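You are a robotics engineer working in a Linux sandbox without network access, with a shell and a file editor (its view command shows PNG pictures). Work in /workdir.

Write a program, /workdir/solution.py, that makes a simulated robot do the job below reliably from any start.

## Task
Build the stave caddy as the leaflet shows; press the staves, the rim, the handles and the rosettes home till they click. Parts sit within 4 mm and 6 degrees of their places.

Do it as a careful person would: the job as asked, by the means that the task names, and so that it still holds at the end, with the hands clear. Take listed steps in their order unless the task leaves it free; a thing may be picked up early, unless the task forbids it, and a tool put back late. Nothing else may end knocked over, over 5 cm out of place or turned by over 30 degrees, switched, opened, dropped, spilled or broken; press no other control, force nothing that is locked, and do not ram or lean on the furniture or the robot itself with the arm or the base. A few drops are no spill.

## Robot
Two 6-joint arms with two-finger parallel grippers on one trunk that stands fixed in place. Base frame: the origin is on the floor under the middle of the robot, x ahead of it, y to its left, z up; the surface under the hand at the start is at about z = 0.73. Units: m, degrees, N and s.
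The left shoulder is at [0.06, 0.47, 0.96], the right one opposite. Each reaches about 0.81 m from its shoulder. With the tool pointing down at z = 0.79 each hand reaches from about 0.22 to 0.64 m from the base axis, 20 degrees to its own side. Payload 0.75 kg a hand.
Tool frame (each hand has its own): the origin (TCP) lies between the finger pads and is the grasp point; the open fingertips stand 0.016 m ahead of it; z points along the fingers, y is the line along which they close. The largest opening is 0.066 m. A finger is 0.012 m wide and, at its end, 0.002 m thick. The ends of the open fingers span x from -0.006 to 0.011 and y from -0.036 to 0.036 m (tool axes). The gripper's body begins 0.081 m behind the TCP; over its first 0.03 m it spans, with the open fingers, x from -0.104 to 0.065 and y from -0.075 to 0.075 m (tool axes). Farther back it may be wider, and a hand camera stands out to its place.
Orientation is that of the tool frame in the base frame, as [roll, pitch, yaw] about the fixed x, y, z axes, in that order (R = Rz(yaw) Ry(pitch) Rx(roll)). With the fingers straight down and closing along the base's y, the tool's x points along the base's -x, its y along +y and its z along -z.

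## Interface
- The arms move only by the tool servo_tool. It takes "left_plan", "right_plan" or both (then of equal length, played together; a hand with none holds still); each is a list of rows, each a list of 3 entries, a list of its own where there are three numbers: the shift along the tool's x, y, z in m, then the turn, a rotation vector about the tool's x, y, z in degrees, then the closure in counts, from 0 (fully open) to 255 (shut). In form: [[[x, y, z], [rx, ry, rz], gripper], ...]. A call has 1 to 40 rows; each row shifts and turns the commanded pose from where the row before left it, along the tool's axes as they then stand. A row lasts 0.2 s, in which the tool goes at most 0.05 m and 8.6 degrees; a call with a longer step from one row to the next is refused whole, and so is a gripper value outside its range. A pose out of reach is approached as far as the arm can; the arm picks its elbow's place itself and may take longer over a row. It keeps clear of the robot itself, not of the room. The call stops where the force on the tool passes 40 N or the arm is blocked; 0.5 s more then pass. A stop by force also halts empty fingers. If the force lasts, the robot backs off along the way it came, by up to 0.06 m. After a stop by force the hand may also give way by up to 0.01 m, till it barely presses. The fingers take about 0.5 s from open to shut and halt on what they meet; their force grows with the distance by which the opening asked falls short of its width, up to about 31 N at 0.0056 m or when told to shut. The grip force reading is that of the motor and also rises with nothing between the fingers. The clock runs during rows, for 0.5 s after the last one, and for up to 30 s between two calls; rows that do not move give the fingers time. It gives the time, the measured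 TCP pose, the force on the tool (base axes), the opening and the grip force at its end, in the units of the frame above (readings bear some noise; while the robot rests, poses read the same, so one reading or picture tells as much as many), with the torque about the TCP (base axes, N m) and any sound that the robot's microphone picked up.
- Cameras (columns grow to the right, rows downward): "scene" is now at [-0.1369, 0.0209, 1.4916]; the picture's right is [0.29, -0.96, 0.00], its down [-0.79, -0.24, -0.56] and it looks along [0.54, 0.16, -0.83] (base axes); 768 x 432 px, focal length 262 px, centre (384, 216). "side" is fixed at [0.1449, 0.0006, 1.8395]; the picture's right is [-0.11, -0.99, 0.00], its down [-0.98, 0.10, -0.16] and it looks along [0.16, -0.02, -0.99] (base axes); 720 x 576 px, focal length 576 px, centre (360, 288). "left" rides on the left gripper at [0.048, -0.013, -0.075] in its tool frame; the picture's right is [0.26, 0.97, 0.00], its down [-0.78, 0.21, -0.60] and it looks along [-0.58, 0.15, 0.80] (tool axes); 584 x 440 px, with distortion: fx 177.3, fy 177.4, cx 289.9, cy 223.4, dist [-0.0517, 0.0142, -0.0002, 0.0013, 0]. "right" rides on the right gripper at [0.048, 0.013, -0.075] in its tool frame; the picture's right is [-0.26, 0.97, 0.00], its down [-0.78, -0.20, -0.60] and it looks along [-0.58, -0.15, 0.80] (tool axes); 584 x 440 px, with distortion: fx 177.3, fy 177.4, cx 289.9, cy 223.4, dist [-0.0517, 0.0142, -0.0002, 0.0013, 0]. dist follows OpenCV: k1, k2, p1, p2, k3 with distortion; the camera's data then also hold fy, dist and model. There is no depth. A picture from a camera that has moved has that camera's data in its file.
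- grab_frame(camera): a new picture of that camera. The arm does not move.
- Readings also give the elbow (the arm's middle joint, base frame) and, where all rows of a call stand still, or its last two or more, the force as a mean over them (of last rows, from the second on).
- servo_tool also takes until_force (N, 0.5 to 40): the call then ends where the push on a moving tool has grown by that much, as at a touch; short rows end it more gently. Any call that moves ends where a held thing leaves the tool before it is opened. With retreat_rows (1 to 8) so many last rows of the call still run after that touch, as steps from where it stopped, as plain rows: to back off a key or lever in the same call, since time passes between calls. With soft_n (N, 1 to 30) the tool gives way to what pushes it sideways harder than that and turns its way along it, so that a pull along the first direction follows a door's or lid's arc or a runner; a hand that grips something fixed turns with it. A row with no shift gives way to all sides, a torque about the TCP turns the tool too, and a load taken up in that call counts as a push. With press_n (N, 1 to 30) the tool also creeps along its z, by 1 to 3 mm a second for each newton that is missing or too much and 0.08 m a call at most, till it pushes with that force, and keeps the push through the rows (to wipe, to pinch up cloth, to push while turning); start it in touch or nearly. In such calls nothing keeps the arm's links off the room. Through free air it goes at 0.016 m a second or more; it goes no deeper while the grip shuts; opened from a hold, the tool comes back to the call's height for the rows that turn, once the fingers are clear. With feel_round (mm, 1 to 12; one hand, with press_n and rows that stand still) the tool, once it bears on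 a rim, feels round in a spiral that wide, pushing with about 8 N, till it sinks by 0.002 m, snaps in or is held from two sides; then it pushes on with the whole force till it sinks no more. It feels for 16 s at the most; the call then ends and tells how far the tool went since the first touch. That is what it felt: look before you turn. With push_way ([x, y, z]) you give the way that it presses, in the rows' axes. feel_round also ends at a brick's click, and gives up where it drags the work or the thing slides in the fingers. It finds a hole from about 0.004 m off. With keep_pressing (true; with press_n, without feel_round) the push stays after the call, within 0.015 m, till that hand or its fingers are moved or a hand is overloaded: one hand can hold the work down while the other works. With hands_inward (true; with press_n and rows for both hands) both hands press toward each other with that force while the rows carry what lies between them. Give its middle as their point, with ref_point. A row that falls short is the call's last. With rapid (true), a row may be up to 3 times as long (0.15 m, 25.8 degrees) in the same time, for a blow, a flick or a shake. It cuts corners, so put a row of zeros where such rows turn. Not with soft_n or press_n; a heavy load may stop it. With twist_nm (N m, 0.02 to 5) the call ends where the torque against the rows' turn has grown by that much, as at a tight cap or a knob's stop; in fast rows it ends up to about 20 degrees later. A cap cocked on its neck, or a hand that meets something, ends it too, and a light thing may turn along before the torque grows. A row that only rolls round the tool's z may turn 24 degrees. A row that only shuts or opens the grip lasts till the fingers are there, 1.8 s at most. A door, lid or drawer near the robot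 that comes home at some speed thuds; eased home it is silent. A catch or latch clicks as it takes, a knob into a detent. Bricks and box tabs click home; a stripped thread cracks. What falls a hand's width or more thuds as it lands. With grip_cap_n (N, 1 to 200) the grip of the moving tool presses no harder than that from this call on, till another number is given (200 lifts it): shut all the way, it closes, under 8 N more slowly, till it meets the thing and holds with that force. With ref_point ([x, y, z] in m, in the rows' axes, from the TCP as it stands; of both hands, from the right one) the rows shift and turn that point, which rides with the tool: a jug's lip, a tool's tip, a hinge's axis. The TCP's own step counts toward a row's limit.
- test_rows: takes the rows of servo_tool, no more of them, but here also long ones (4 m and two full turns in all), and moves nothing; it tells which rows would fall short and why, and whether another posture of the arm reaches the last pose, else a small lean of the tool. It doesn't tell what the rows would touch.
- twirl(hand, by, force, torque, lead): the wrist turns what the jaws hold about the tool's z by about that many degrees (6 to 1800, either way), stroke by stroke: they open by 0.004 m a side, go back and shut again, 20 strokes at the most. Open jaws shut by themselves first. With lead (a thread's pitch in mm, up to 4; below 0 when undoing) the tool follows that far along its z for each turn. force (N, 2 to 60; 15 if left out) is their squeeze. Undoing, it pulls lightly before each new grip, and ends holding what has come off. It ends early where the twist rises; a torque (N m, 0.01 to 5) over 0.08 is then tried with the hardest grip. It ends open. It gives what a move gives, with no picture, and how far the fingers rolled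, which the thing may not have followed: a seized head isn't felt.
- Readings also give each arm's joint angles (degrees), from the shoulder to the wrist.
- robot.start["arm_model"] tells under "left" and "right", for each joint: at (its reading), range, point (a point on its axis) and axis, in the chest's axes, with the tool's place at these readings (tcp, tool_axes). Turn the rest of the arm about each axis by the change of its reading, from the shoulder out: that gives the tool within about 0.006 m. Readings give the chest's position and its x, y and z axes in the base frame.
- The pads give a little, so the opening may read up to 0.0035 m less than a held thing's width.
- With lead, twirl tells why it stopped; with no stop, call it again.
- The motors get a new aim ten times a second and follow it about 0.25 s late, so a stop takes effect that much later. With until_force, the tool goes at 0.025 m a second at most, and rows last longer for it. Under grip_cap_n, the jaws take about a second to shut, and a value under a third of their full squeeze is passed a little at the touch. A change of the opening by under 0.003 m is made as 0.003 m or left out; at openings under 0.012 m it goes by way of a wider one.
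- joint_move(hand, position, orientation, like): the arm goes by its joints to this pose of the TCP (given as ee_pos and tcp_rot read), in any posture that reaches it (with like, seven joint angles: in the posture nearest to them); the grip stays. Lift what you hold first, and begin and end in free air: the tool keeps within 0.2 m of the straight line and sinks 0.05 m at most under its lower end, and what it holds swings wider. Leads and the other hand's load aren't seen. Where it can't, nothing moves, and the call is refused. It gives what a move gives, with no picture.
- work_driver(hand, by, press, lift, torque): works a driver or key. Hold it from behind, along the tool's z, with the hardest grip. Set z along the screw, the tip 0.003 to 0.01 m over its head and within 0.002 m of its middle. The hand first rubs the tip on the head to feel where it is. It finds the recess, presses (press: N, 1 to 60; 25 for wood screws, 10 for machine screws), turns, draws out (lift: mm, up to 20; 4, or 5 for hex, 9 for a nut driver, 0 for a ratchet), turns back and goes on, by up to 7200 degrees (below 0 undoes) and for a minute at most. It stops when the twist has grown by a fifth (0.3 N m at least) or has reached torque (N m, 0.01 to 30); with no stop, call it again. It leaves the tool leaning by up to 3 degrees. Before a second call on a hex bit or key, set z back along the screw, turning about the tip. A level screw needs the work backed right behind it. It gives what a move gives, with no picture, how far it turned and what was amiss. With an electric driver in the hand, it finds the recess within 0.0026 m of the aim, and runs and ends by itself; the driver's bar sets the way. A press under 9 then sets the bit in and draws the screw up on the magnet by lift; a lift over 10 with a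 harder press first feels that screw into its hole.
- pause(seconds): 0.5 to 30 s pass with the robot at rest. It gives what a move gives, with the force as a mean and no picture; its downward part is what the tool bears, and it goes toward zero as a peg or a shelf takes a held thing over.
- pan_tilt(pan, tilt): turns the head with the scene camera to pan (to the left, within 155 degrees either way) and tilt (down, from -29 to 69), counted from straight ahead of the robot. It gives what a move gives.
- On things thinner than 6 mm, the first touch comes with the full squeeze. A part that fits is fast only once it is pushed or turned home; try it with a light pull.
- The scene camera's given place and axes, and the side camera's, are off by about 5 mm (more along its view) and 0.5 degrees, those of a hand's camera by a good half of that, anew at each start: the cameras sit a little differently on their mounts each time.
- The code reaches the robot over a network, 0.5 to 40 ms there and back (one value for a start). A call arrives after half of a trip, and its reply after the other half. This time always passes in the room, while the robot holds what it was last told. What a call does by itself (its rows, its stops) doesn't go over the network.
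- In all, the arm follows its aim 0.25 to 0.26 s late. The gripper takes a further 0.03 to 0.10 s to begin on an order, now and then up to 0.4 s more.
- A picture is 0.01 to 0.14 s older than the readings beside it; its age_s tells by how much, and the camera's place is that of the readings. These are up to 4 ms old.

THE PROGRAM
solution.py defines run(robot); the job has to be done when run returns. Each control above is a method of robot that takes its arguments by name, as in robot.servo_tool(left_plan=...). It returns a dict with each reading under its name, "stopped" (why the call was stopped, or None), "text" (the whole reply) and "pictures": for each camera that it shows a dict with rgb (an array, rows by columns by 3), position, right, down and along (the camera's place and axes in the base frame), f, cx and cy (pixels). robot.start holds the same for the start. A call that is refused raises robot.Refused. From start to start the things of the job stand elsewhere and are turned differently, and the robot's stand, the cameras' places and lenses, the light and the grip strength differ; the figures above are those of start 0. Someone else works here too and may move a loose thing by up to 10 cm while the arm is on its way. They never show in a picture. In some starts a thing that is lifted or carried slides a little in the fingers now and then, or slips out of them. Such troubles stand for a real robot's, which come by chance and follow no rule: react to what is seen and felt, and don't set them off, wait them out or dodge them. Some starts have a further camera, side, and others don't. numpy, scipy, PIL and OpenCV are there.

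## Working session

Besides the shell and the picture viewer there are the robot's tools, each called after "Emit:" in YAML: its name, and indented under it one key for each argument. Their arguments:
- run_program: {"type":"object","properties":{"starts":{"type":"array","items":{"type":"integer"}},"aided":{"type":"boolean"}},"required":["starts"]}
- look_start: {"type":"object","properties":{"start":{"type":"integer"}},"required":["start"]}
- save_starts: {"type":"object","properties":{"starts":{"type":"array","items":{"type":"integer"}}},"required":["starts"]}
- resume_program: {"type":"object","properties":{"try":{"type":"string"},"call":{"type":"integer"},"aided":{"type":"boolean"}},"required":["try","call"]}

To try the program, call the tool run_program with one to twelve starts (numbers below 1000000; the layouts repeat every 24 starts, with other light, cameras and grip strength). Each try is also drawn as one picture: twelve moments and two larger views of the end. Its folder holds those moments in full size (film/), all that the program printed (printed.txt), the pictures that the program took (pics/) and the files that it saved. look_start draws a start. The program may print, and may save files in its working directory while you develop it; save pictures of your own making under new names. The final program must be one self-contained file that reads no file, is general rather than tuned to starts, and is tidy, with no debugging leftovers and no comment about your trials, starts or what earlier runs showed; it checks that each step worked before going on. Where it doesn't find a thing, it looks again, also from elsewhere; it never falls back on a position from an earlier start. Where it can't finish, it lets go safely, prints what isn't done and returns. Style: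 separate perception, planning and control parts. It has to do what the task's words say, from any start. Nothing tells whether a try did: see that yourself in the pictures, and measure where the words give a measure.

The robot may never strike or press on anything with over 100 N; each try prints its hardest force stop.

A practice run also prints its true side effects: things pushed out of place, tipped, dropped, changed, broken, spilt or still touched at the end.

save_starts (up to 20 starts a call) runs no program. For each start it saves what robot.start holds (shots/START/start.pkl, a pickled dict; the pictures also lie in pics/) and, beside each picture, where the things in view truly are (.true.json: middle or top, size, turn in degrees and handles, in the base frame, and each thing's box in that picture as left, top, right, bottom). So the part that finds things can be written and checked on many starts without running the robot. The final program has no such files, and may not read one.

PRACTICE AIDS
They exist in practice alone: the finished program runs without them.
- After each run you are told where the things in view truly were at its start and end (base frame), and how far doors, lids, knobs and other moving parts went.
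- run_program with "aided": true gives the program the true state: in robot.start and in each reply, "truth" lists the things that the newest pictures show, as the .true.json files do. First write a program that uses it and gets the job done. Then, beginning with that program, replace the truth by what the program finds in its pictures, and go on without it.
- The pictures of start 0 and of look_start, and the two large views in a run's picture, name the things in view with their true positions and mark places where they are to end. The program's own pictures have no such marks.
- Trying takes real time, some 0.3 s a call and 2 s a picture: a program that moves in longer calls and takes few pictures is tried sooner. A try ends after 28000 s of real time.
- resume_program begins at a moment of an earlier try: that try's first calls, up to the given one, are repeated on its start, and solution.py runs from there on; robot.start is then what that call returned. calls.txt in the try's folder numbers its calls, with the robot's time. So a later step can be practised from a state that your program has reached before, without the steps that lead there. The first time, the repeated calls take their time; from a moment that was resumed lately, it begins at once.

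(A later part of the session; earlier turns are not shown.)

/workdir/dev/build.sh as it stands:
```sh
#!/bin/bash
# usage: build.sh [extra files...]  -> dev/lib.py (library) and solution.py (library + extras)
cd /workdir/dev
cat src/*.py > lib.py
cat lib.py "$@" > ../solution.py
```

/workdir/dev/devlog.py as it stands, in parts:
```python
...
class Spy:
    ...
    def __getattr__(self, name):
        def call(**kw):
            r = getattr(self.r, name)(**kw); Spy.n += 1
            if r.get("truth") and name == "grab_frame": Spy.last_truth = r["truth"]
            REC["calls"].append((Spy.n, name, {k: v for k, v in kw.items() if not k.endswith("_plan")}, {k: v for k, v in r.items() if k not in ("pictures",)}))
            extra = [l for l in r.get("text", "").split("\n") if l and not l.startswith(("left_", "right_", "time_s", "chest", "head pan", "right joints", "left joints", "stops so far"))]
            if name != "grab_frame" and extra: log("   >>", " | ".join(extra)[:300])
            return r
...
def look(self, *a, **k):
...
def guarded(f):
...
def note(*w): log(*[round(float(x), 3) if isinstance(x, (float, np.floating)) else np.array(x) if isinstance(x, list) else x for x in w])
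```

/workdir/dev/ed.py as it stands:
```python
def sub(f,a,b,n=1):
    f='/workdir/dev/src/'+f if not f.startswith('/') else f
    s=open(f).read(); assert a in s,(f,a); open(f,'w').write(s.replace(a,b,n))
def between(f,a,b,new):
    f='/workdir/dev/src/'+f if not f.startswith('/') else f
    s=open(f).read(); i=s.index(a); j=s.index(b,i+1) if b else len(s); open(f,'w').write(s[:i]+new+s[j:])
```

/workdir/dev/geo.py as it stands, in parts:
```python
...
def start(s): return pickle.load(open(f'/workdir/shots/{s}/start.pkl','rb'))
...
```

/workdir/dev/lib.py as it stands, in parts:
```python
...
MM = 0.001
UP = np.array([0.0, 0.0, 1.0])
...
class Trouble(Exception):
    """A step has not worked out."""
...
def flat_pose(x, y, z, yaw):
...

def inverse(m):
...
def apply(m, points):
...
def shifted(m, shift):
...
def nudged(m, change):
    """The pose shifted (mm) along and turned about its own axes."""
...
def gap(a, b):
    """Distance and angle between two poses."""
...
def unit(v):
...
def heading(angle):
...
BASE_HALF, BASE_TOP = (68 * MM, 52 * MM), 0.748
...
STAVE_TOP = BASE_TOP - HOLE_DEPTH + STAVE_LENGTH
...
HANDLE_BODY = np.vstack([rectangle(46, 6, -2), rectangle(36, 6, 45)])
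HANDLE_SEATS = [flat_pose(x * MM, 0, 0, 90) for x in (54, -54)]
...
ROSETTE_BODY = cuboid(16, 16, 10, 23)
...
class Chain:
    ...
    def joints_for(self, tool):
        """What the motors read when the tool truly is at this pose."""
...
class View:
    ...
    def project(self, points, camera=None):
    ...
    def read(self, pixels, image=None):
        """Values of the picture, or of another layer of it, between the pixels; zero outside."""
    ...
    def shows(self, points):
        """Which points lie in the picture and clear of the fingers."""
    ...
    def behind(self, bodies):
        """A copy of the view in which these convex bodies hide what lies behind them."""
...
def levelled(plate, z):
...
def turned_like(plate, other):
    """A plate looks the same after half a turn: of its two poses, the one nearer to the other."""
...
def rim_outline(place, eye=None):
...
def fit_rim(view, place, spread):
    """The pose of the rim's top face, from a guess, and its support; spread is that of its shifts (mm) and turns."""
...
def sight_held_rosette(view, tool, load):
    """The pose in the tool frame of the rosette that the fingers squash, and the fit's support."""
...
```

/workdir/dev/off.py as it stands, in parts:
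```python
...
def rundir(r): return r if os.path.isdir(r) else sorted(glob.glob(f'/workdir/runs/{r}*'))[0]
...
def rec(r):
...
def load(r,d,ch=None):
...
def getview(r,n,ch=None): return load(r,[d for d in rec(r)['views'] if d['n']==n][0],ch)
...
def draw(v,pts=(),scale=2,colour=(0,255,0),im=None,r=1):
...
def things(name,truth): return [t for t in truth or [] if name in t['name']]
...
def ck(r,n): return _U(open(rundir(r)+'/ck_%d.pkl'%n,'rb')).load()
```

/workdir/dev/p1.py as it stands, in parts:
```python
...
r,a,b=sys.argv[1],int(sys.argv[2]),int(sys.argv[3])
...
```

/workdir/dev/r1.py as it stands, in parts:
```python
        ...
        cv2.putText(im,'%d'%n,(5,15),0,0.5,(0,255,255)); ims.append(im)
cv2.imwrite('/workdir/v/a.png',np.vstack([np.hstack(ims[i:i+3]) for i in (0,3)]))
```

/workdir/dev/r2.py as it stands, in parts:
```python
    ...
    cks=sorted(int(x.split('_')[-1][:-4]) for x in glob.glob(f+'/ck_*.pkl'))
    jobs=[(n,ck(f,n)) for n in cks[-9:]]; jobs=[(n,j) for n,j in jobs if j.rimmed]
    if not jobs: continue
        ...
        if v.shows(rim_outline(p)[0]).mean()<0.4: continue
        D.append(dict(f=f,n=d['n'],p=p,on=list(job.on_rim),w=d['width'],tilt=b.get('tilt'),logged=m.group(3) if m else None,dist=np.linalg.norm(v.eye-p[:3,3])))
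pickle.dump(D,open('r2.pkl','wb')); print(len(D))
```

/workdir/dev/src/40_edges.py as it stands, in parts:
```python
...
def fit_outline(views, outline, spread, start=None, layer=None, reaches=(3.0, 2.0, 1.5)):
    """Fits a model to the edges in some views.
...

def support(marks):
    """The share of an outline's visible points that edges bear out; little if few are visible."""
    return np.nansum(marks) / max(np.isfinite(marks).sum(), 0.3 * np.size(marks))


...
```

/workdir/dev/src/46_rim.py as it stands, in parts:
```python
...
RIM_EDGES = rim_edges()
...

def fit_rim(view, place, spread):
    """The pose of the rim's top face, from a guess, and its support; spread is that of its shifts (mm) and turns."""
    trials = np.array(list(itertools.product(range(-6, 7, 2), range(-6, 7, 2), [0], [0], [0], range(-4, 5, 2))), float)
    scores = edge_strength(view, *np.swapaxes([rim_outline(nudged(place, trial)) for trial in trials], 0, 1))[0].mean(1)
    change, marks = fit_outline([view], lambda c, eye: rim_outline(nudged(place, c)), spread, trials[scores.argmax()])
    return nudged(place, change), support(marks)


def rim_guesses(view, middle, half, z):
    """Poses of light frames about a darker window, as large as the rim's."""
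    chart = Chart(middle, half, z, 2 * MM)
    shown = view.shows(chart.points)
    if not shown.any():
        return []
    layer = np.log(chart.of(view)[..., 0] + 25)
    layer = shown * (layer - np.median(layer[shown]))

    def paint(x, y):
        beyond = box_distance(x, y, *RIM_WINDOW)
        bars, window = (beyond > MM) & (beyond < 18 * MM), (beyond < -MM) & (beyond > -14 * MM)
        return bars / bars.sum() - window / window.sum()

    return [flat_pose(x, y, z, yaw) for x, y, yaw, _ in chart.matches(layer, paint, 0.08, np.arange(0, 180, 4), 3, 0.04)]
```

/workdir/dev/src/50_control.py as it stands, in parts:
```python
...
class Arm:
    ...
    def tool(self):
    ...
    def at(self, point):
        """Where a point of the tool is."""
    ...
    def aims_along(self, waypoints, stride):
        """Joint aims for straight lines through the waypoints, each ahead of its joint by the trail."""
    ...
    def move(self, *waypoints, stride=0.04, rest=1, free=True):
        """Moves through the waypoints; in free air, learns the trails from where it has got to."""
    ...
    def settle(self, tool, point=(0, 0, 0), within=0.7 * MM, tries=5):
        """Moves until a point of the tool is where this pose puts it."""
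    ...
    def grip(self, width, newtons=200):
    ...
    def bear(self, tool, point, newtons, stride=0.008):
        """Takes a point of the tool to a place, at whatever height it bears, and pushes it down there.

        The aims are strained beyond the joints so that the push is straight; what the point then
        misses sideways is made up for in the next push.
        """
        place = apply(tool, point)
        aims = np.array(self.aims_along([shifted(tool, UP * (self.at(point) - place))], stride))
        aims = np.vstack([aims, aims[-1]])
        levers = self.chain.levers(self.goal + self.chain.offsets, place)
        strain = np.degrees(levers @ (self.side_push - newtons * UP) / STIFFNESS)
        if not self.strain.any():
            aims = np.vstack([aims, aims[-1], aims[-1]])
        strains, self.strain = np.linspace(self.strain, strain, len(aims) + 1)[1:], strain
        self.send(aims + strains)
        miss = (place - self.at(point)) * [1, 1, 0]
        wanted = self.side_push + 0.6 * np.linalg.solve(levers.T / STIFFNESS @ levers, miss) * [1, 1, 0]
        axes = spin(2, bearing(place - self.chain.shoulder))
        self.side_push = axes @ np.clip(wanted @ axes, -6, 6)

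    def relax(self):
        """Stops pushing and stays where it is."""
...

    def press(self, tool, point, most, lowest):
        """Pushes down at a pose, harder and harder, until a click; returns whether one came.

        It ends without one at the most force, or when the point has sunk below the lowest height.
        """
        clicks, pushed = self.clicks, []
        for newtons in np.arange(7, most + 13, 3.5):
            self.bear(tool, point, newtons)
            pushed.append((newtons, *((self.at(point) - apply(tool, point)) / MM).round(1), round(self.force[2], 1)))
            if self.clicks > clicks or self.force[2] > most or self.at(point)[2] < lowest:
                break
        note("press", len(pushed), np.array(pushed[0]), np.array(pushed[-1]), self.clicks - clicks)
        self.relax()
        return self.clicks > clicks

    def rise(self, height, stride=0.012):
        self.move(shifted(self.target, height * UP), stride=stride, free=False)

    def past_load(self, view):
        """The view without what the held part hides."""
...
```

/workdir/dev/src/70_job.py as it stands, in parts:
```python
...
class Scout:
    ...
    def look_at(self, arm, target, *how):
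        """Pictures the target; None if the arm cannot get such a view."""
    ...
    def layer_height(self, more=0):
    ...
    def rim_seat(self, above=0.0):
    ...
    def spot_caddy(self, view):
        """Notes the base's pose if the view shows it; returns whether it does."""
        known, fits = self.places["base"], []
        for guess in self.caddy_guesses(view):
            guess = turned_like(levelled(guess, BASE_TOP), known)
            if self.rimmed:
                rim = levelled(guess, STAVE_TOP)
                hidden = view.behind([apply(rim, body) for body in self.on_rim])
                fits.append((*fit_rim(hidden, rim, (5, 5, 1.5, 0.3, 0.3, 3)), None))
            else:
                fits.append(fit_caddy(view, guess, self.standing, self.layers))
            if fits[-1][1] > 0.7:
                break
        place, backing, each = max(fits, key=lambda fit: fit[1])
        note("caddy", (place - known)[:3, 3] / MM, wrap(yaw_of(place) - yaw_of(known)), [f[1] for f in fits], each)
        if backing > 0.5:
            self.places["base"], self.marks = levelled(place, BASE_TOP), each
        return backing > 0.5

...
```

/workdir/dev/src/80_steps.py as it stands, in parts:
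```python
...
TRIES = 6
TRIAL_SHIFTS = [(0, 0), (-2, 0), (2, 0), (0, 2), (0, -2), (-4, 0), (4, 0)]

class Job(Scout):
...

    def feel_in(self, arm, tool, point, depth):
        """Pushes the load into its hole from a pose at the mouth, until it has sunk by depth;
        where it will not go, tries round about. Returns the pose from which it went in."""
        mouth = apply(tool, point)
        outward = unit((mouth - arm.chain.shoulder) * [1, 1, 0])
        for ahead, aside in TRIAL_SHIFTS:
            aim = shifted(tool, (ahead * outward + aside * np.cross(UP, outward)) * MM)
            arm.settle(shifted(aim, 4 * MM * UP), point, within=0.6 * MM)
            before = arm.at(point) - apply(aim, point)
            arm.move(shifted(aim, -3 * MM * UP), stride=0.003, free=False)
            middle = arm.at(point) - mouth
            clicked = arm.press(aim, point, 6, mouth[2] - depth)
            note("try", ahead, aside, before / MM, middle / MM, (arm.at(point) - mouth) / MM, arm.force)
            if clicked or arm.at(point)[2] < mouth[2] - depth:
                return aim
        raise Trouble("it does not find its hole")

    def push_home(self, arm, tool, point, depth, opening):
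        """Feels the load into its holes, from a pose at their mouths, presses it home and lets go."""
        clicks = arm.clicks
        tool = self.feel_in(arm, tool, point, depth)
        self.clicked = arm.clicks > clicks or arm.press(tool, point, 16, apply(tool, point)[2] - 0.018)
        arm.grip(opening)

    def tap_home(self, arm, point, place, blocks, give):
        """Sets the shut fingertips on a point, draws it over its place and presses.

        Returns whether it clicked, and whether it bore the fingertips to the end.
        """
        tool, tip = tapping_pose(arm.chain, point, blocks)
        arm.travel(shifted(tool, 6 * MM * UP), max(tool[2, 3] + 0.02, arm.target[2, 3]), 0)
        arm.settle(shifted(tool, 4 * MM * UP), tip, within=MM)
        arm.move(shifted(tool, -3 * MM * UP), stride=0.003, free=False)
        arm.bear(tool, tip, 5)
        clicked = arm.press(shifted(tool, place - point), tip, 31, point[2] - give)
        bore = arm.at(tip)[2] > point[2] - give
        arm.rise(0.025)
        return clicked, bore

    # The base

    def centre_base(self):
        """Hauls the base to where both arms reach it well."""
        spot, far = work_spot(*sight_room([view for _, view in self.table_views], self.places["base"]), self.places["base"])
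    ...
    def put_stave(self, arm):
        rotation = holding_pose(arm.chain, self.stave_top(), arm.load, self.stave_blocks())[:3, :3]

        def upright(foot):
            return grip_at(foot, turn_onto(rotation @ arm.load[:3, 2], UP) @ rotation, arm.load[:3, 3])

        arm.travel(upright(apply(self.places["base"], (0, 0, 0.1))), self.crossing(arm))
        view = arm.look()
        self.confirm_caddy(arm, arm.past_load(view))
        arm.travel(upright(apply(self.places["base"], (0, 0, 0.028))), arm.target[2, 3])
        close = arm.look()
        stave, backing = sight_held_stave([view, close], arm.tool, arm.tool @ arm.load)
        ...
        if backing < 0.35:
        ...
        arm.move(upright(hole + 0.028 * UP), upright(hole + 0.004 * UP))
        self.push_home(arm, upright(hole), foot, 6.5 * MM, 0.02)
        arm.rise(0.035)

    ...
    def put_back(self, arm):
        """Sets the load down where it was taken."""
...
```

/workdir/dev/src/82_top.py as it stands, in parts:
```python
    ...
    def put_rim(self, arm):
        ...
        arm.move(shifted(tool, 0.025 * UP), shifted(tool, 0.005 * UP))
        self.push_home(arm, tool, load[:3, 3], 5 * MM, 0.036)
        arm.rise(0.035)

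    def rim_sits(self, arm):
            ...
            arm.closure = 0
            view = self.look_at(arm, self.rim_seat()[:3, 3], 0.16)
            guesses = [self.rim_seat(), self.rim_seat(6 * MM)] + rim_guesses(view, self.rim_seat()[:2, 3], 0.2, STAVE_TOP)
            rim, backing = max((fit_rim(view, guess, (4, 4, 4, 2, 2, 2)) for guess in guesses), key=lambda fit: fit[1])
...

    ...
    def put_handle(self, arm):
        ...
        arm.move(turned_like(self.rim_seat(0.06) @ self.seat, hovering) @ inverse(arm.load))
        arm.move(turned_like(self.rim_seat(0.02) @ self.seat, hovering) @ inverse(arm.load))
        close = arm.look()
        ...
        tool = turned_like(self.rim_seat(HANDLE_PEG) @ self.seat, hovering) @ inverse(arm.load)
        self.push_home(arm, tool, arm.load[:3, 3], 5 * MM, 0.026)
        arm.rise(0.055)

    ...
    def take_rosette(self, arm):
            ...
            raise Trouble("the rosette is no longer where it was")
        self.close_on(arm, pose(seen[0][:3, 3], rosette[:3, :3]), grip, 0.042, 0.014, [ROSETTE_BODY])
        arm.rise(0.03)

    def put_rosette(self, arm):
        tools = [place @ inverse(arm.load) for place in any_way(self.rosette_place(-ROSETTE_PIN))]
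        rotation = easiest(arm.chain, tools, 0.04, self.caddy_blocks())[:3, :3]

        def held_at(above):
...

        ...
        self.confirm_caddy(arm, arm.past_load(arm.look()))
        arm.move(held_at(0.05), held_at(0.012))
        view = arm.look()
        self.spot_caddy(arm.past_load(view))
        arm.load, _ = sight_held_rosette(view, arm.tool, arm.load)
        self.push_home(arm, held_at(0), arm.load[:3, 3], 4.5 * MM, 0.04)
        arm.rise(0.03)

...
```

```bash
cd /workdir/dev && sed -i "s/if j.rimmed\]/if getattr(j,'rimmed',0)]/; s/cks\[-9:\]/cks[-10:]/; s/on=list(job.on_rim)/on=list(getattr(job,'on_rim',[]))/" r2.py && python r2.py && cat > r3.py <<'E'
from off import *
D=pickle.load(open('r2.pkl','rb')); ims=[]
for o in D:
    v=getview(o['f'],o['n']); p=o['p']; h=v.behind([apply(p,b) for b in o['on']])
    q,s=fit_rim(h,p,(5,5,1.5,0.3,0.3,3)); pts=rim_outline(q)[0]
    im=draw(v,pts[h.shows(pts)],1); u=(v.project(p[:3,3])).astype(int)
    im=cv2.copyMakeBorder(im,400,400,400,400,0)[u[1]+310:u[1]+490,u[0]+305:u[0]+495].copy()
    cv2.putText(im,'%s %d %.2f t%s'%(o['f'][-2:],o['n'],s,o['tilt']),(2,12),0,0.42,(0,255,255)); ims.append(im)
while len(ims)%8: ims.append(ims[0]*0)
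cv2.imwrite('/workdir/v/a.png',np.vstack([np.hstack(ims[i:i+8]) for i in range(0,len(ims),8)]))
E
python r3.py
```

```text
60
```

View /workdir/v/a.png

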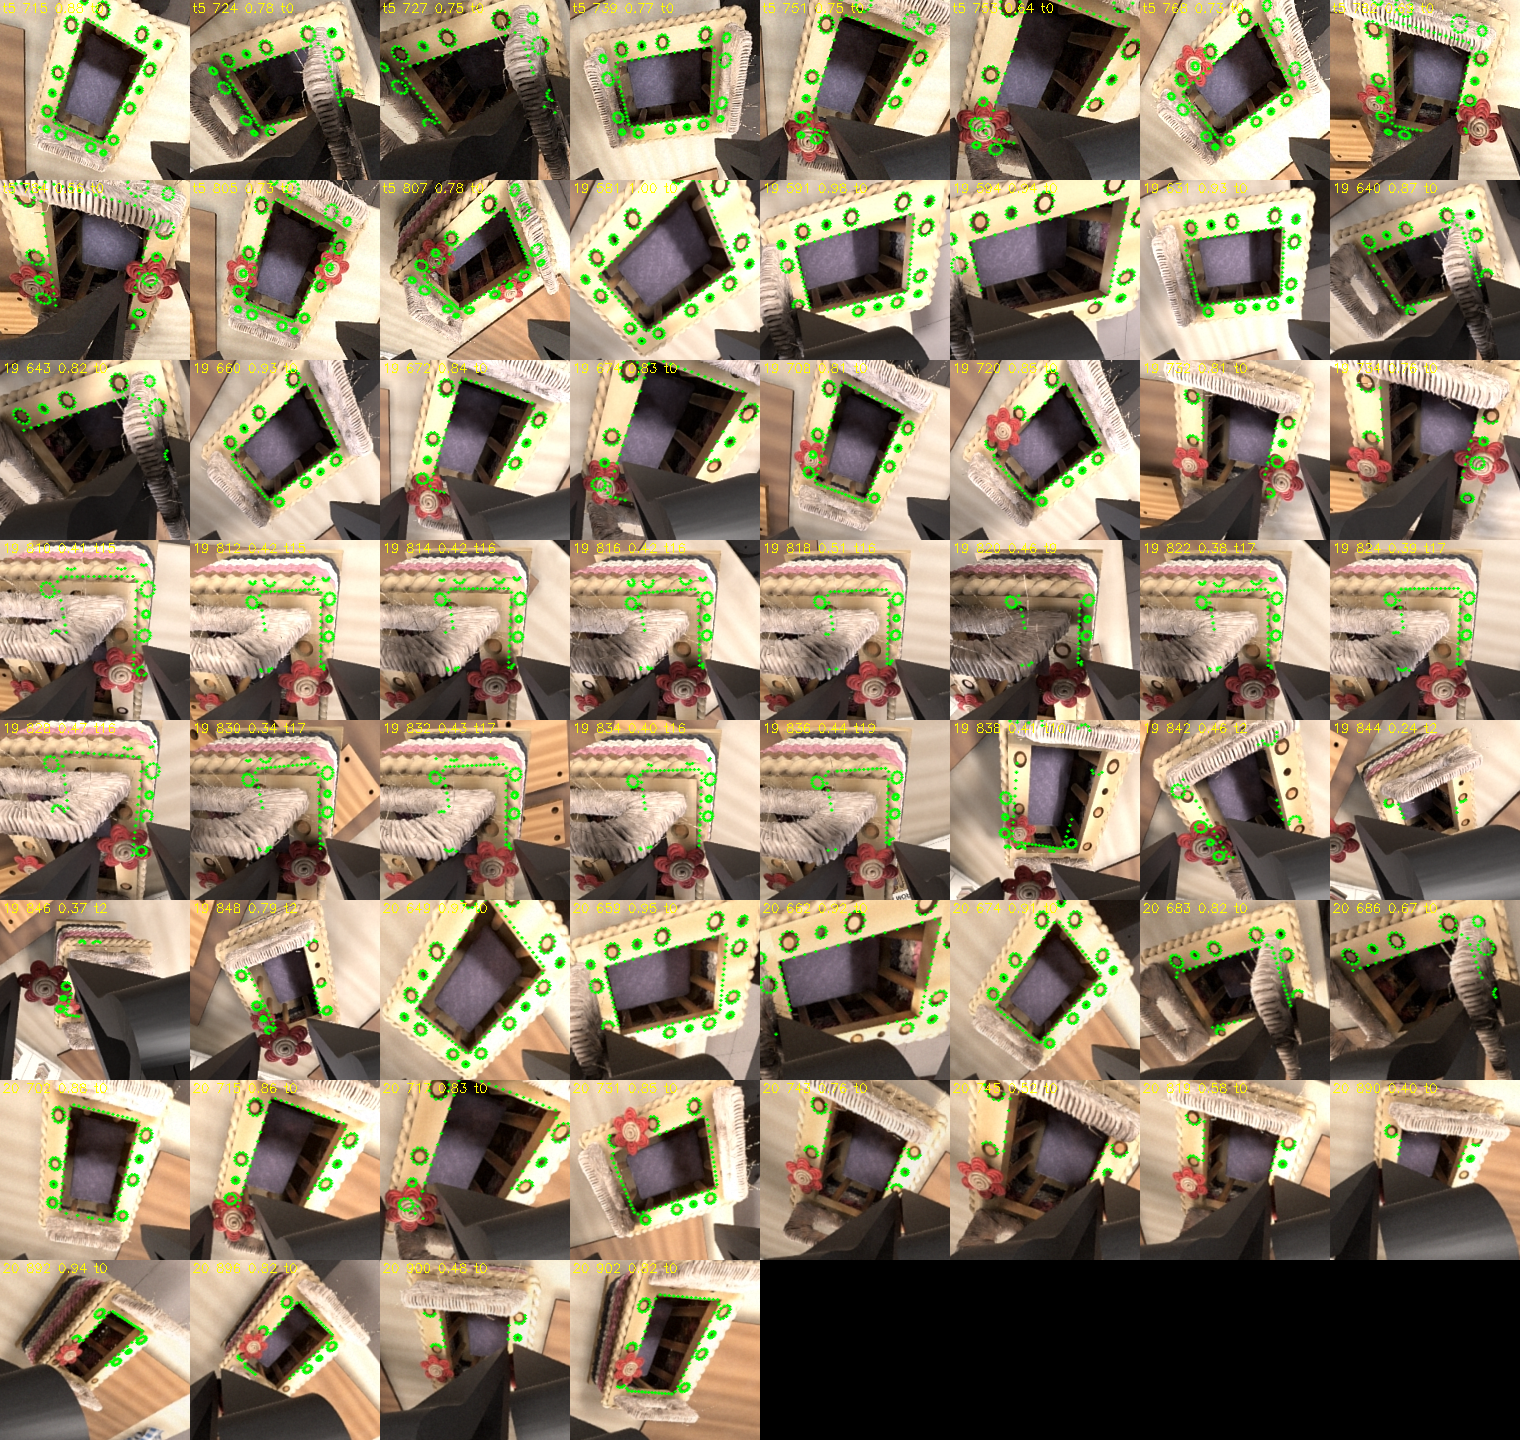

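```bash
cd /workdir/runs && for f in 039_start5 040_start19 040_start20; do grep -E "rosette grip|rosette again|held rosette|rosette \[" -A1 $f/log.txt | grep -E "grip|again|closed|held" | cut -c1-120; done; grep -A16 "held handle" 040_start19/log.txt | cut -c1-130 | head -24; grep -h -B1 -A3 "held handle" 040_start20/log.txt 039_start5/log.txt | grep -E "held|press|try" | cut -c1-130; grep -h -A8 "\] load" 040_start19/log.txt 040_start20/log.txt 036*/log.txt| grep -E "load|press|try|rim on" | cut -c1-130; sed -n '/^def rosette_grips/,/^$/p;/^def handle_grips/,/^$/p' ../dev/src/60_plan.py
```

```text
[743] rosette grip 0.988 0.0
[745] rosette again [[-0.09  0.15  0.01]]
[748] closed 0.024 [-1.54  0.31  0.28]
[753] held rosette [-0.69 -0.51 16.47] [0.79 0.79]
[772] rosette grip 0.894 8.0
[774] rosette again [[ 0.21 -0.28  0.01]]
[779] closed 0.024 [0.02 0.45 0.29]
[784] held rosette [ 0.09 -0.71 22.91] [0.76 0.76]
[664] rosette grip 0.961 0.0
[666] rosette again [[ 0.08  1.23 -0.01]]
[669] closed 0.024 [ 0.11 -1.2  -0.07]
[674] held rosette [ -0.39   0.68 -11.94] [0.88 0.88]
[724] rosette grip 0.985 0.0
[726] rosette again [[-0.45  0.33  0.02]]
[729] closed 0.024 [ 0.15 -0.47  1.24]
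[734] held rosette [-0.09  0.62 14.11] [0.79 0.79]
[706] rosette grip 0.994 0.0
[708] rosette again [[0.24 0.58 0.02]]
[717] held rosette [-0.08  0.73 16.63] [0.83 0.83]
[735] rosette grip 0.99 0.0
[737] rosette again [[ 0.19  0.63 -0.01]]
[745] held rosette [-5.14  1.45 -1.59] [0.12 0.14]
[821] held rosette [ -9.41   0.54 -17.83] [0.15 0.23]
[594] held handle [ 2.11 -0.72  0.33  0.01 -0.74 -0.06] 0.525
[604] press 4 [ 7.   0.2 -1.   0.2  0.6] [17.5  0.1 -0.9 -0.1 13.6] 0
[605] try 0 0 [ 0.4  -0.67  4.52] [1.12 0.5  0.31] [-0.05 -1.56  0.68] [0.4 1.7 0.2]
[613] press 2 [ 7.  -0.8 -1.4  0.3 -0.2] [10.5 -0.3 -1.1 -0.1  7.4] 0
[614] try -2 0 [-1.39 -1.4   0.62] [-1.28 -1.44  0.08] [-1.47 -2.84  0.17] [0.5 1.1 0. ]
[621] press 1 [ 7.  -1.1 -0.5 -9.5  4.2] [ 7.  -1.1 -0.5 -9.5  4.2] 0
[622] try 2 0 [ 0.1  -1.27  3.1 ] [ 0.99  2.03 -2.4 ] [ 0.83  1.87 -9.27] [3.5 3.5 1. ]
[626]    >> heard: snap
[626] press 4 [ 7.  -0.2  0.1 -9.4  4.5] [ 17.5  -0.3  -0.3 -10.8   7.7] 1
[631] caddy [ 0.04 -0.71 84.12] -0.091 [0.83] None
[631] handle on [0.79 1.  ] True
[631] checkpoint handle
[633] handle? 0.0
[633] handle? 0.625
[633] handle grip 0.983 0.0
[637] closed 0.006 [-0.02  0.04 -0.23]
[640] caddy [-0.11  0.19 83.96] -0.092 [0.97] None
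--
[643] held handle [ 1.95 -0.9  -0.69  0.01 -1.1   0.1 ] 0.474
[650] press 1 [ 7.  -0.9 -1.  -9.6  4.2] [ 7.  -0.9 -1.  -9.6  4.2] 0
[651] try 0 0 [-0.68 -0.12  4.11] [ 0.33  0.78 -3.09] [-0.88 -0.78 -9.37] [1.1 0.7 0.2]
[655]    >> heard: snap
[655] press 4 [ 7.  -0.9 -0.9 -9.5  3.6] [ 17.5  -0.7  -0.7 -10.8  13.3] 1
[660] caddy [-0.72 -1.68 84.33] 0.931 [0.77] None
[662] held handle [ 1.56 -0.78 -2.    0.77  0.17 -0.18] 0.375
[686] held handle [ 1.45 -0.4  -0.66  1.61  1.67 -0.34] 0.31
[699] held handle [ 0.52 -0.75 -1.75 -0.8  -0.55 -0.84] 0.676
[706] press 1 [ 7.  -0.6 -0.6 -7.8  5.6] [ 7.  -0.6 -0.6 -7.8  5.6] 0
[707] try 0 0 [1.03 0.11 5.39] [-0.66  0.46 -3.38] [-0.69 -0.47 -7.63] [-0.3  0.4 -0.4]
[727] held handle [ 0.64 -0.26  0.85  0.28 -1.86  0.15] 0.582
[731] press 1 [ 7.  -0.5 -0.  -9.4  6.5] [ 7.  -0.5 -0.  -9.4  6.5] 0
[732] try 0 0 [-0.08 -0.02  4.27] [-0.29  0.52 -4.46] [ 0.26  0.9  -6.87] [-1.1 -1.   1.4]
[564] load [-0.15 -0.86  0.11 -0.31  0.44  0.09] [0.88 0.88]
[571] press 1 [  7.   -1.9  -4.  -10.    2.2] [  7.   -1.9  -4.  -10.    2.2] 0
[572] try 0 0 [-0.4  -0.22  4.18] [ 0.55 -0.47 -2.58] [-1.47 -3.   -9.21] [ 0.8  1.7 -2.3]
[576] press 4 [  7.   -1.3  -3.1 -11.9   8.3] [ 17.5  -0.4  -3.1 -18.4  20. ] 1
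[581] rim on [-1.29 -3.44  0.26] 0.11 1.0 True
[630] load [ 0.21 -0.92 -0.14 -0.14  0.21 -0.03] [0.85 0.85]
[646] load [-0.08 -0.95 -0.75 -0.31  0.3  -0.06] [0.88 0.88]
[654] try 0 0 [-0.24 -0.23  3.52] [ 0.87 -0.4  -2.18] [ 0.49 -1.64 -4.06] [2.6 4.2 0.5]
[659] try -2 0 [-0.2   0.18  3.94] [-0.85 -1.83 -2.11] [-0.52 -2.15 -2.21] [1.1 4.9 1.7]
[667] try 2 0 [0.23 1.1  5.28] [2.09 2.96 0.03] [ 1.54  0.09 -0.61] [0.7 2.4 0.3]
[675] try 0 2 [0.04 0.46 4.52] [-1.07 -1.   -4.59] [ -1.24  -1.95 -11.51] [2.6 4.1 5.6]
[677] press 4 [  0.87  -2.1  -11.1 ] [-2.2 -4.6  6.6] 0
def handle_grips():
    """Grips of a handle's faces, with the fingertips just above its underside."""
    return [(grip_at(4 * MM * UP, hand_down(0, lean), lowest_corner(lean)), abs(lean) / 100) for lean in range(-24, 33, 8)]

def rosette_grips():
    """Grips across a rosette's petals."""
    return [(grip_at((ROSETTE_PIN + 3 * MM) * UP, hand_down(0, lean), lowest_corner(lean) * [0.5, 0, 1]), abs(lean) / 100)
            for lean in range(-24, 33, 8)]
```

```bash
cd /workdir/dev && sed -n '/^\[731\] checkpoint/,/^\[755\]/p' /workdir/runs/040_start20/log.txt | cut -c1-170; python p1.py 040_start20 736 743 | head -7 | cut -c1-190; python - <<'E'
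from off import *
R=rec('040_start20')
for t in R['notes']:
    if t[0]=='send' and 736<=t[1]<=743: print(t[1],t[-1])
ims=[draw(getview('040_start20',n),scale=1) for n in (737,743)]
import glob
fs=sorted(glob.glob('/workdir/runs/040_start20/film/*')); print(fs[-4:])
ims=[cv2.resize(i[130:400,150:430],None,fx=2.5,fy=2.5,interpolation=cv2.INTER_CUBIC) for i in ims]
cv2.imwrite('/workdir/v/a.png',np.hstack(ims))
for d in R['views']:
    if d['n'] in (735,737,743): print(d['n'],[(t['name'],t['centre'],t.get('tilt')) for t in things('rosette',d['truth'])])
E
```

```text
[731] checkpoint rosette
[732]    >> stops so far: 1, the hardest at 41 N
[734]    >> stops so far: 1, the hardest at 41 N
[735] rosette [ 410.72 -412.33  736.55] 0.896
[735] rosette grip 0.99 0.0
[736]    >> stops so far: 1, the hardest at 41 N
[737] rosette again [[ 0.19  0.63 -0.01]]
[738]    >> stops so far: 1, the hardest at 41 N
[739]    >> stops so far: 1, the hardest at 41 N
[740]    >> stops so far: 1, the hardest at 41 N
[740] closed 0.003 [-0.82 -0.62 -1.09]
[741]    >> stops so far: 1, the hardest at 41 N
[742]    >> stops so far: 1, the hardest at 41 N
[743] caddy [-0.22  0.01 85.34] 0.169 [0.54 0.56 0.22 0.15 0.34 0.17 0.48 0.34] None
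[744]    >> stops so far: 1, the hardest at 41 N
[745] caddy [ 0.42  0.3  85.34] -0.127 [0.35 0.35 0.21 0.29] None
[745] held rosette [-5.14  1.45 -1.59] [0.12 0.14]
[746]    >> stops so far: 1, the hardest at 41 N
[747]    >> stops so far: 1, the hardest at 41 N
[748]    >> stops so far: 1, the hardest at 41 N
[749]    >> stops so far: 1, the hardest at 41 N
[750]    >> stops so far: 1, the hardest at 41 N
[751]    >> stops so far: 1, the hardest at 41 N
[752]    >> stops so far: 1, the hardest at 41 N
[753]    >> stops so far: 1, the hardest at 41 N
[754]    >> stops so far: 1, the hardest at 41 N
[754] press 3 [ 7.   0.6 -0.3  2.2 -0.8] [14.   0.1 -0.1  2.1  6.4] 0
[755]    >> stops so far: 1, the hardest at 41 N
736 10 p [0. 0. 0.] goal [-0.9 -2.1  0.1] aim-q [-0.1  -0.41 -0.07 -0.11  0.09  0.05] trail [ 0.19 -0.2  -0.43] F [ 0.1 -0.3  1.5]
738 2 p [  0.1  -1.6 -20.5] goal [ -0.7  -1.4 -20.9] aim-q [-0.38 -0.38  0.03  0.08 -0.17  0.17] trail [-0.36 -0.27 -0.3 ] F [ 0.2 -0.1  0.2]
739 2 p [  0.2  -1.9 -33.8] goal [ -0.7  -1.4 -34.9] aim-q [-0.24 -0.18 -0.09 -0.03 -0.01 -0.  ] trail [-0.38 -0.31 -0.19] F [0.1 0.3 0.8]
740 0 p [ -1.3  -3.2 -32.2] goal [  0.2  -1.9 -33.8] aim-q [-0.12  0.19 -0.3   0.15 -0.37  0.16] trail [-0.24 -0.18 -0.09] F [-4.3 -1.  11.7]
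741 3 p [ 3.1 -2.4 -2.7] goal [ 0.2 -1.9 -3.8] aim-q [-0.11 -1.41 -0.78  0.05  0.13  0.23] trail [-0.24 -1.34 -1.23] F [-0.3 -0.1 -2. ]
742 16 p [-114.3  421.   106.7] goal [-110.4  422.1  111.6] aim-q [-0.23 -0.42 -1.07  0.17  0.4  -0.21] trail [ 0.19 -0.4  -0.15] F [-0.9 -2.9  0.2]
[ 411.63 -410.25  801.07] [62.98 40.69 57.13  0.33 85.49 21.42] [[-0.37 -3.77 -1.23 -0.07  0.06 -0.17]
736 0.0499
738 0.0421
739 0.0421
740 0.0026
741 0.0026
742 0.0026
['/workdir/runs/040_start20/film/08_877s.png', '/workdir/runs/040_start20/film/09_1082s.png', '/workdir/runs/040_start20/film/10_1263s.png', '/workdir/runs/040_start20/film/11_1522s.png']
735 []
737 []
743 []
```

View /workdir/v/a.png

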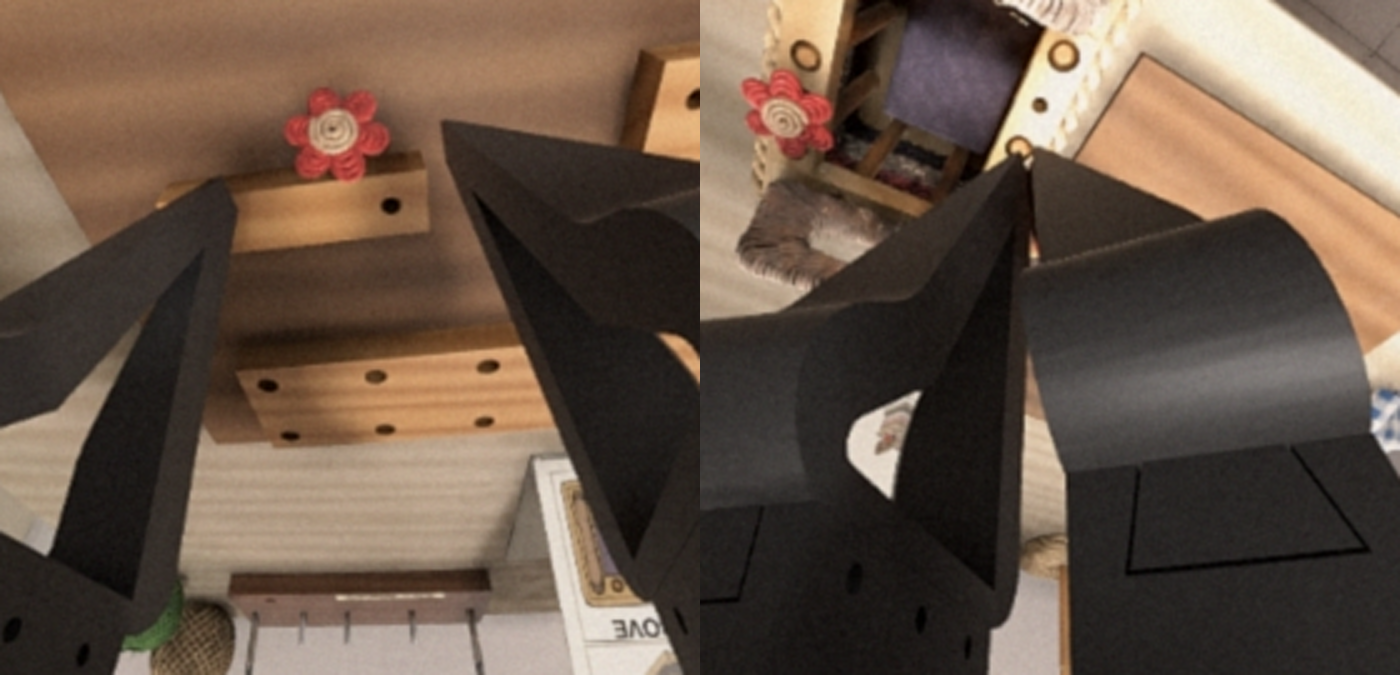

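```bash
cd /workdir/dev && python - <<'E'
from ed import *
sub('40_edges.py','''def support(marks):
    """The share of an outline's visible points that edges bear out; little if few are visible."""
    return np.nansum(marks) / max(np.isfinite(marks).sum(), 0.3 * np.size(marks))''','''def support(marks, least=0.3):
    """The share of an outline's visible points that edges bear out; less if too few are visible."""
    return np.nansum(marks) / max(np.isfinite(marks).sum(), least * np.size(marks))''')
between('46_rim.py','def fit_rim(','def rim_guesses(','''def rim_contrast(view, places):
    """For each pose and each point of the rim's outline, how much lighter the face is than the opening."""
    if "light" not in view.cache:
        view.cache["light"] = np.log(view.rgb.mean(2) + 25)
    points, tangents = RIM_EDGES
    sides = points + np.multiply.outer([1.2 * MM, -1.2 * MM], np.cross(tangents, UP))
    pixels = view.project(sides[:, None] @ np.swapaxes(places[:, :3, :3], 1, 2) + places[:, None, :3, 3])
    face, opening = view.read(pixels, view.cache["light"])
    return (face - opening) * (view.read(pixels[0], view.free) > 0.99)


def fit_rim(view, place, spread, least=0.3):
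    """The pose of the rim's top face, from a guess, and its support; spread is that of its shifts (mm) and turns."""
    trials = np.array(list(itertools.product(range(-8, 9, 2), range(-8, 9, 2), [0], [0], [0], range(-6, 7, 2))), float)
    scores = np.tanh(4 * rim_contrast(view, np.array([nudged(place, trial) for trial in trials]))).mean(1)
    change, marks = fit_outline([view], lambda c, eye: rim_outline(nudged(place, c)), spread, trials[scores.argmax()])
    place = nudged(place, change)
    return place, support(marks * (rim_contrast(view, place[None]) > 0.06), least)


''')
E
./build.sh; cat > r4.py <<'E'
from off import *
D=pickle.load(open('r2.pkl','rb')); rng=np.random.default_rng(0); T=[];Fs=[];G=[]
for o in D:
    if o['tilt'] or o['f'][-2:]=='19' and o['n']>830: continue
    v=getview(o['f'],o['n']); p=o['p']; on=o['on']
    if not on and o['f'][-1]=='5': on=[apply(s,HANDLE_BODY) for s in HANDLE_SEATS][:1+(o['n']>739)]
    def fit(g,least): return fit_rim(v.behind([apply(g,b) for b in on]),g,(5,5,1.5,0.3,0.3,3),least)
    q,s=fit(p,0.15); s3=fit(p,0.3)[1]
    fs=[]
    for k in range(8):
        g=shifted(p,heading(rng.uniform(0,360))*rng.uniform(0.015,0.12))@flat_pose(0,0,0,rng.uniform(-40,40)); r,b=fit(g,0.15)
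        if gap(r,q)[0]>0.004: fs.append(b)
    res=[]
    for g in rim_guesses(v,p[:2,3]+rng.uniform(-0.07,0.07,2),0.22,STAVE_TOP):
        r,b=fit(turned_like(g,p),0.3); res.append('%.0f/%.2f'%(gap(r,q)[0]/MM,b))
    print(o['f'][-2:],o['n'],'w%.0f d%.2f'%(o['w']/MM,o['dist']),'true %.2f %.2f'%(s,s3),'false %.2f'%max(fs),res)
E
python r4.py
```

```text
t5 715 w66 d0.20 true 0.79 0.79 false 0.24 ['0/0.79', '36/0.39', '99/0.24']
t5 724 w6 d0.18 true 0.57 0.57 false 0.47 ['17/0.26', '123/0.12', '11/0.23']
t5 727 w8 d0.14 true 0.62 0.62 false 0.45 ['12/0.24', '117/0.08', '17/0.20']
t5 739 w66 d0.20 true 0.68 0.68 false 0.16 ['0/0.72', '119/0.13', '87/0.09']
t5 751 w24 d0.16 true 0.82 0.82 false 0.30 ['0/0.80', '36/0.45', '107/0.21']
t5 753 w30 d0.13 true 0.71 0.71 false 0.25 ['0/0.71', '36/0.57', '36/0.29']
t5 768 w66 d0.20 true 0.72 0.72 false 0.25 ['0/0.73', '54/0.21', '101/0.28']
t5 782 w24 d0.16 true 0.71 0.71 false 0.30 ['0/0.57', '42/0.14', '51/0.15']
t5 784 w29 d0.13 true 0.57 0.57 false 0.37 ['0/0.41', '28/0.15', '44/0.20']
t5 805 w66 d0.20 true 0.73 0.73 false 0.28 ['0/0.70', '37/0.39', '46/0.15']
t5 807 w66 d0.20 true 0.73 0.73 false 0.26 ['0/0.78', '36/0.32', '60/0.22']
19 581 w66 d0.16 true 0.99 0.99 false 0.70 ['0/1.00', '45/0.13', '42/0.15']
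19 591 w6 d0.17 true 0.96 0.96 false 0.28 ['0/0.96', '178/0.15', '110/0.10']
19 594 w6 d0.13 true 0.91 0.91 false 0.29 ['1/0.58', '42/0.17', '45/0.14']
19 631 w66 d0.20 true 0.90 0.90 false 0.24 ['0/0.90', '118/0.07', '86/0.09']
19 640 w6 d0.18 true 0.71 0.71 false 0.37 ['28/0.31', '114/0.07', '13/0.23']
19 643 w8 d0.14 true 0.70 0.70 false 0.39 ['17/0.25', '131/0.07', '22/0.30']
19 660 w66 d0.20 true 0.82 0.82 false 0.25 ['0/0.83', '50/0.22', '210/0.24']
19 672 w24 d0.16 true 0.80 0.80 false 0.28 ['0/0.82', '36/0.41', '105/0.27']
19 674 w24 d0.13 true 0.68 0.68 false 0.28 ['1/0.77', '33/0.30', '35/0.26']
19 708 w66 d0.20 true 0.72 0.72 false 0.31 ['0/0.73', '37/0.30', '213/0.05']
19 720 w66 d0.20 true 0.78 0.78 false 0.24 ['0/0.81', '54/0.21', '243/0.18']
19 732 w24 d0.17 true 0.74 0.70 false 0.36 ['0/0.72', '72/0.29', '114/0.37']
19 734 w30 d0.13 true 0.71 0.65 false 0.27 ['0/0.62', '34/0.15', '49/0.17']
20 649 w66 d0.16 true 0.96 0.96 false 0.37 ['0/0.96', '36/0.36', '184/0.12']
20 659 w6 d0.16 true 0.94 0.94 false 0.20 ['0/0.94', '113/0.10', '47/0.10']
20 662 w8 d0.13 true 0.91 0.91 false 0.23 ['6/0.19', '109/0.17', '44/0.14']
20 674 w66 d0.20 true 0.91 0.91 false 0.20 ['0/0.90', '64/0.22', '94/0.26']
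20 683 w6 d0.17 true 0.78 0.78 false 0.25 ['28/0.22', '121/0.20', '14/0.21']
20 686 w8 d0.14 true 0.76 0.76 false 0.21 ['23/0.25', '106/0.08', '13/0.20']
20 702 w66 d0.19 true 0.86 0.86 false 0.18 ['0/0.81', '36/0.51', '230/0.16']
20 715 w24 d0.16 true 0.83 0.83 false 0.29 ['0/0.80', '46/0.18', '100/0.24']
20 717 w30 d0.13 true 0.77 0.77 false 0.34 ['24/0.17', '26/0.20', '59/0.17']
20 731 w66 d0.19 true 0.78 0.78 false 0.16 ['0/0.77', '112/0.17', '52/0.11']
20 743 w3 d0.16 true 0.91 0.69 false 0.31 ['0/0.69', '115/0.21', '69/0.17']
20 745 w3 d0.13 true 0.92 0.48 false 0.33 ['1/0.40', '104/0.23', '71/0.08']
20 819 w4 d0.17 true 1.00 0.58 false 0.46 ['0/0.49', '114/0.24', '127/0.14']
20 890 w4 d0.18 true 0.79 0.40 false 0.27 ['124/0.23', '2/0.23', '100/0.15']
20 892 w4 d0.29 true 0.94 0.94 false 0.17 ['27/0.17', '190/0.17', '32/0.20']
20 896 w4 d0.23 true 0.80 0.80 false 0.20 ['0/0.81', '124/0.13', '103/0.19']
20 900 w4 d0.18 true 0.90 0.45 false 0.27 ['1/0.37', '124/0.19', '133/0.17']
20 902 w4 d0.24 true 0.78 0.78 false 0.36 ['0/0.81', '113/0.10', '137/0.10']
```

```bash
cd /workdir/dev && python - <<'E'
from ed import *
sub('46_rim.py','def fit_rim(view, place, spread, least=0.3):','def fit_rim(view, place, spread):')
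sub('46_rim.py','> 0.06), least)','> 0.06), 0.15)')
sub('50_control.py','''        aims = np.array(self.aims_along([shifted(tool, UP * (self.at(point) - place))], stride))
''','''        tool, start = shifted(tool, UP * (self.at(point) - place)), self.target
        self.goal = self.chain.joints_for(shifted(start, (tool[2, 3] - start[2, 3] + 2 * MM) * UP))
        aims = np.array(self.aims_along([tool], stride))
''')
sub('50_control.py','''        The aims are strained beyond the joints so that the push is straight; what the point then
        misses sideways is made up for in the next push.''','''        The aims trail as on a way down, and are strained beyond the joints so that the push is
        straight; what the point then misses sideways is made up for in the next push.''')
between('50_control.py','    def press(','    def rise(','''    def press(self, tool, point, most, lowest, highest=np.inf):
        """Pushes down at a pose, harder and harder, until a click; returns whether one came.

        It ends without one at the most force, when the point has sunk below the lowest height,
        or when a fair push leaves it above the highest.
        """
        clicks, pushed = self.clicks, []
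        for newtons in np.arange(6, most + 13, 3.5):
            self.bear(tool, point, newtons)
            pushed.append((newtons, *((self.at(point) - apply(tool, point)) / MM).round(1), round(self.force[2], 1)))
            height = self.at(point)[2]
            if self.clicks > clicks or height < lowest or self.force[2] > (most if height < highest else 11):
                break
        note("press", len(pushed), np.array(pushed[0]), np.array(pushed[-1]), self.clicks - clicks)
        self.relax()
        return self.clicks > clicks

''')
between('80_steps.py','    def feel_in(','    def tap_home(','''    def push_home(self, arm, tool, point, depth, opening):
        """Pushes the load into its holes, from a pose at their mouths, and lets go once it has sunk
        by depth. Where it will not go in, it is tried round about."""
        on_base, mouth = inverse(self.places["base"]) @ tool, apply(tool, point)
        outward = unit((mouth - arm.chain.shoulder) * [1, 1, 0])
        for ahead, aside in TRIAL_SHIFTS:
            aim = shifted(self.places["base"] @ on_base, (ahead * outward + aside * np.cross(UP, outward)) * MM)
            arm.settle(shifted(aim, 4.5 * MM * UP), point, within=0.6 * MM)
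            before = arm.at(point) - apply(aim, point)
            clicks = arm.clicks
            arm.move(shifted(aim, -3 * MM * UP), stride=0.003, free=False)
            middle = arm.at(point) - apply(aim, point)
            self.clicked = arm.clicks > clicks or arm.press(aim, point, 16, mouth[2] - 0.018, mouth[2] - depth)
            note("try", ahead, aside, before / MM, middle / MM, (arm.at(point) - mouth) / MM, arm.force)
            if self.clicked or arm.at(point)[2] < mouth[2] - depth:
                break
            arm.move(shifted(aim, 0.012 * UP), stride=0.004, free=False)
            if self.rimmed and not self.spot_caddy(arm.past_load(arm.look())):
                note("STUCK")
                arm.move(shifted(aim, -2 * MM * UP), stride=0.003, free=False)
                break
        else:
            raise Trouble("it does not find its hole")
        arm.grip(opening)

''')
sub('80_steps.py','foot, 6.5 * MM, 0.02)','foot, 5.5 * MM, 0.02)')
sub('80_steps.py','TRIAL_SHIFTS = [(0, 0), (-2, 0), (2, 0), (0, 2), (0, -2), (-4, 0), (4, 0)]','TRIAL_SHIFTS = [(0, 0), (1.5, 0), (-1.5, 0), (0, 1.5), (0, -1.5), (3, 0), (-3, 0)]')
sub('82_top.py','load[:3, 3], 5 * MM, 0.036)','load[:3, 3], 4.5 * MM, 0.036)')
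sub('82_top.py','arm.load[:3, 3], 5 * MM, 0.026)','arm.load[:3, 3], 4 * MM, 0.026)')
sub('82_top.py','arm.load[:3, 3], 4.5 * MM, 0.04)','arm.load[:3, 3], 3 * MM, 0.04)')
sub('82_top.py','self.rim_seat(0.02) @ self.seat','self.rim_seat(0.018) @ self.seat')
sub('82_top.py','held_at(0.05), held_at(0.012))','held_at(0.05), held_at(0.009))')
sub('82_top.py','''        arm.load, _ = sight_held_rosette(view, arm.tool, arm.load)
''','''        load, backing = sight_held_rosette(view, arm.tool, arm.load)
        if backing < 0.45:
            self.put_back(arm)
            raise Trouble("the rosette is not to be seen in the fingers")
        arm.load = load
''')
sub('82_top.py','''grip, 0.042, 0.014, [ROSETTE_BODY])
''','''grip, 0.042, 0.014, [ROSETTE_BODY])
        if arm.width < 0.016:
            arm.grip(0.042)
            raise Trouble("the rosette has tipped in the fingers")
''')
sub('82_top.py','''            view = self.look_at(arm, self.rim_seat()[:3, 3], 0.16)
''','''            view = self.look_at(arm, self.rim_seat()[:3, 3], 0.16) or arm.look()
''')
sub('70_job.py','''            if fits[-1][1] > 0.7:''','''            if fits[-1][1] > 0.72:''')
sub('70_job.py','''        if backing > 0.5:
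            self.places["base"], self.marks = levelled(place, BASE_TOP), each
        return backing > 0.5''','''        if backing > 0.53:
            self.places["base"], self.marks = levelled(place, BASE_TOP), each
        return backing > 0.53''')
E
cat > e20.py <<'E'
_sits = Job.band_sits
def band_sits(self, arm):
    r = _sits(self, arm)
    on = [t for t in things("band") if np.linalg.norm(t["centre"][:2] - self.places["base"][:2, 3]) < 0.04]
    if on or Spy.truth:
        good = len(on) == self.layers + 1 and all(t["tilt"] < 4 for t in on) and max(t["centre"][2] for t in on) < self.layer_height(1)
        log("TRUTH", r, good, [(t["centre"], t["yaw"], t["tilt"]) for t in on[-1:]] if not good else "")
        if not good and len(on) > self.layers: checkpoint(self, "hung"); raise RuntimeError("hung")
    return r
Job.band_sits = band_sits
_ck = checkpoint
def checkpoint(job, tag):
    if tag == "low": job.left.look()
    else: _ck(job, tag)
_back = Job.back_off
def back_off(self, arm):
    _back(self, arm); checkpoint(self, "trouble")
Job.back_off = back_off
_lay = Job.lay_pad
def lay_pad(self): checkpoint(self, "centred"); _lay(self); checkpoint(self, "pad")
Job.lay_pad = lay_pad
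_rim = Job.fit_on_rim
def fit_on_rim(self): _rim(self); checkpoint(self, "rim")
Job.fit_on_rim = fit_on_rim
TRIES = 4
run = guarded(run)
E
sed -i 's/"stops so far"))\]/"stops so far")) and l.strip()]/' devlog.py; grep -n '"stops so far' devlog.py | cut -c1-60; ./build.sh devlog.py e20.py; cat > r5.py <<'E'
from off import *
import re
for f in ['036_start5','040_start19','040_start20']:
    log=open(rundir(f)+'/log.txt').read()
    for m in re.finditer(r'\[(\d+)\] rim grip \[(.*?)\].*\n(?:.*>>.*\n)*\[(\d+)\] rim again (.*)',log):
        v=getview(f,int(m.group(3))); p=np.array(m.group(2).split(),float)*MM
        r=max((fit_rim(v,flat_pose(*p,a),(6,6,3,1,1,3)) for a in range(0,180,10)),key=lambda x:x[1]); print(f,m.group(4),r[1])
E
python r5.py; python -c "
from off import *
v=getview('040_start19',720); j=ck('040_start19',720); t=time.time(); fit_rim(v,j.rim_seat(),(5,5,1.5,.3,.3,3)); print(time.time()-t)"
```

```text
20:            extra = [l for l in r.get("text", "").split("
036_start5 [-0.03 -0.18 -0.48] 0.206 0.989 0.9891891891891892
040_start19 [ 0.29 -0.03  0.02] 0.363 0.973 0.967391304347826
040_start20 [ 0.03  0.62 -0.32] 0.217 0.995 0.9894179894179894
0.0658876895904541
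```

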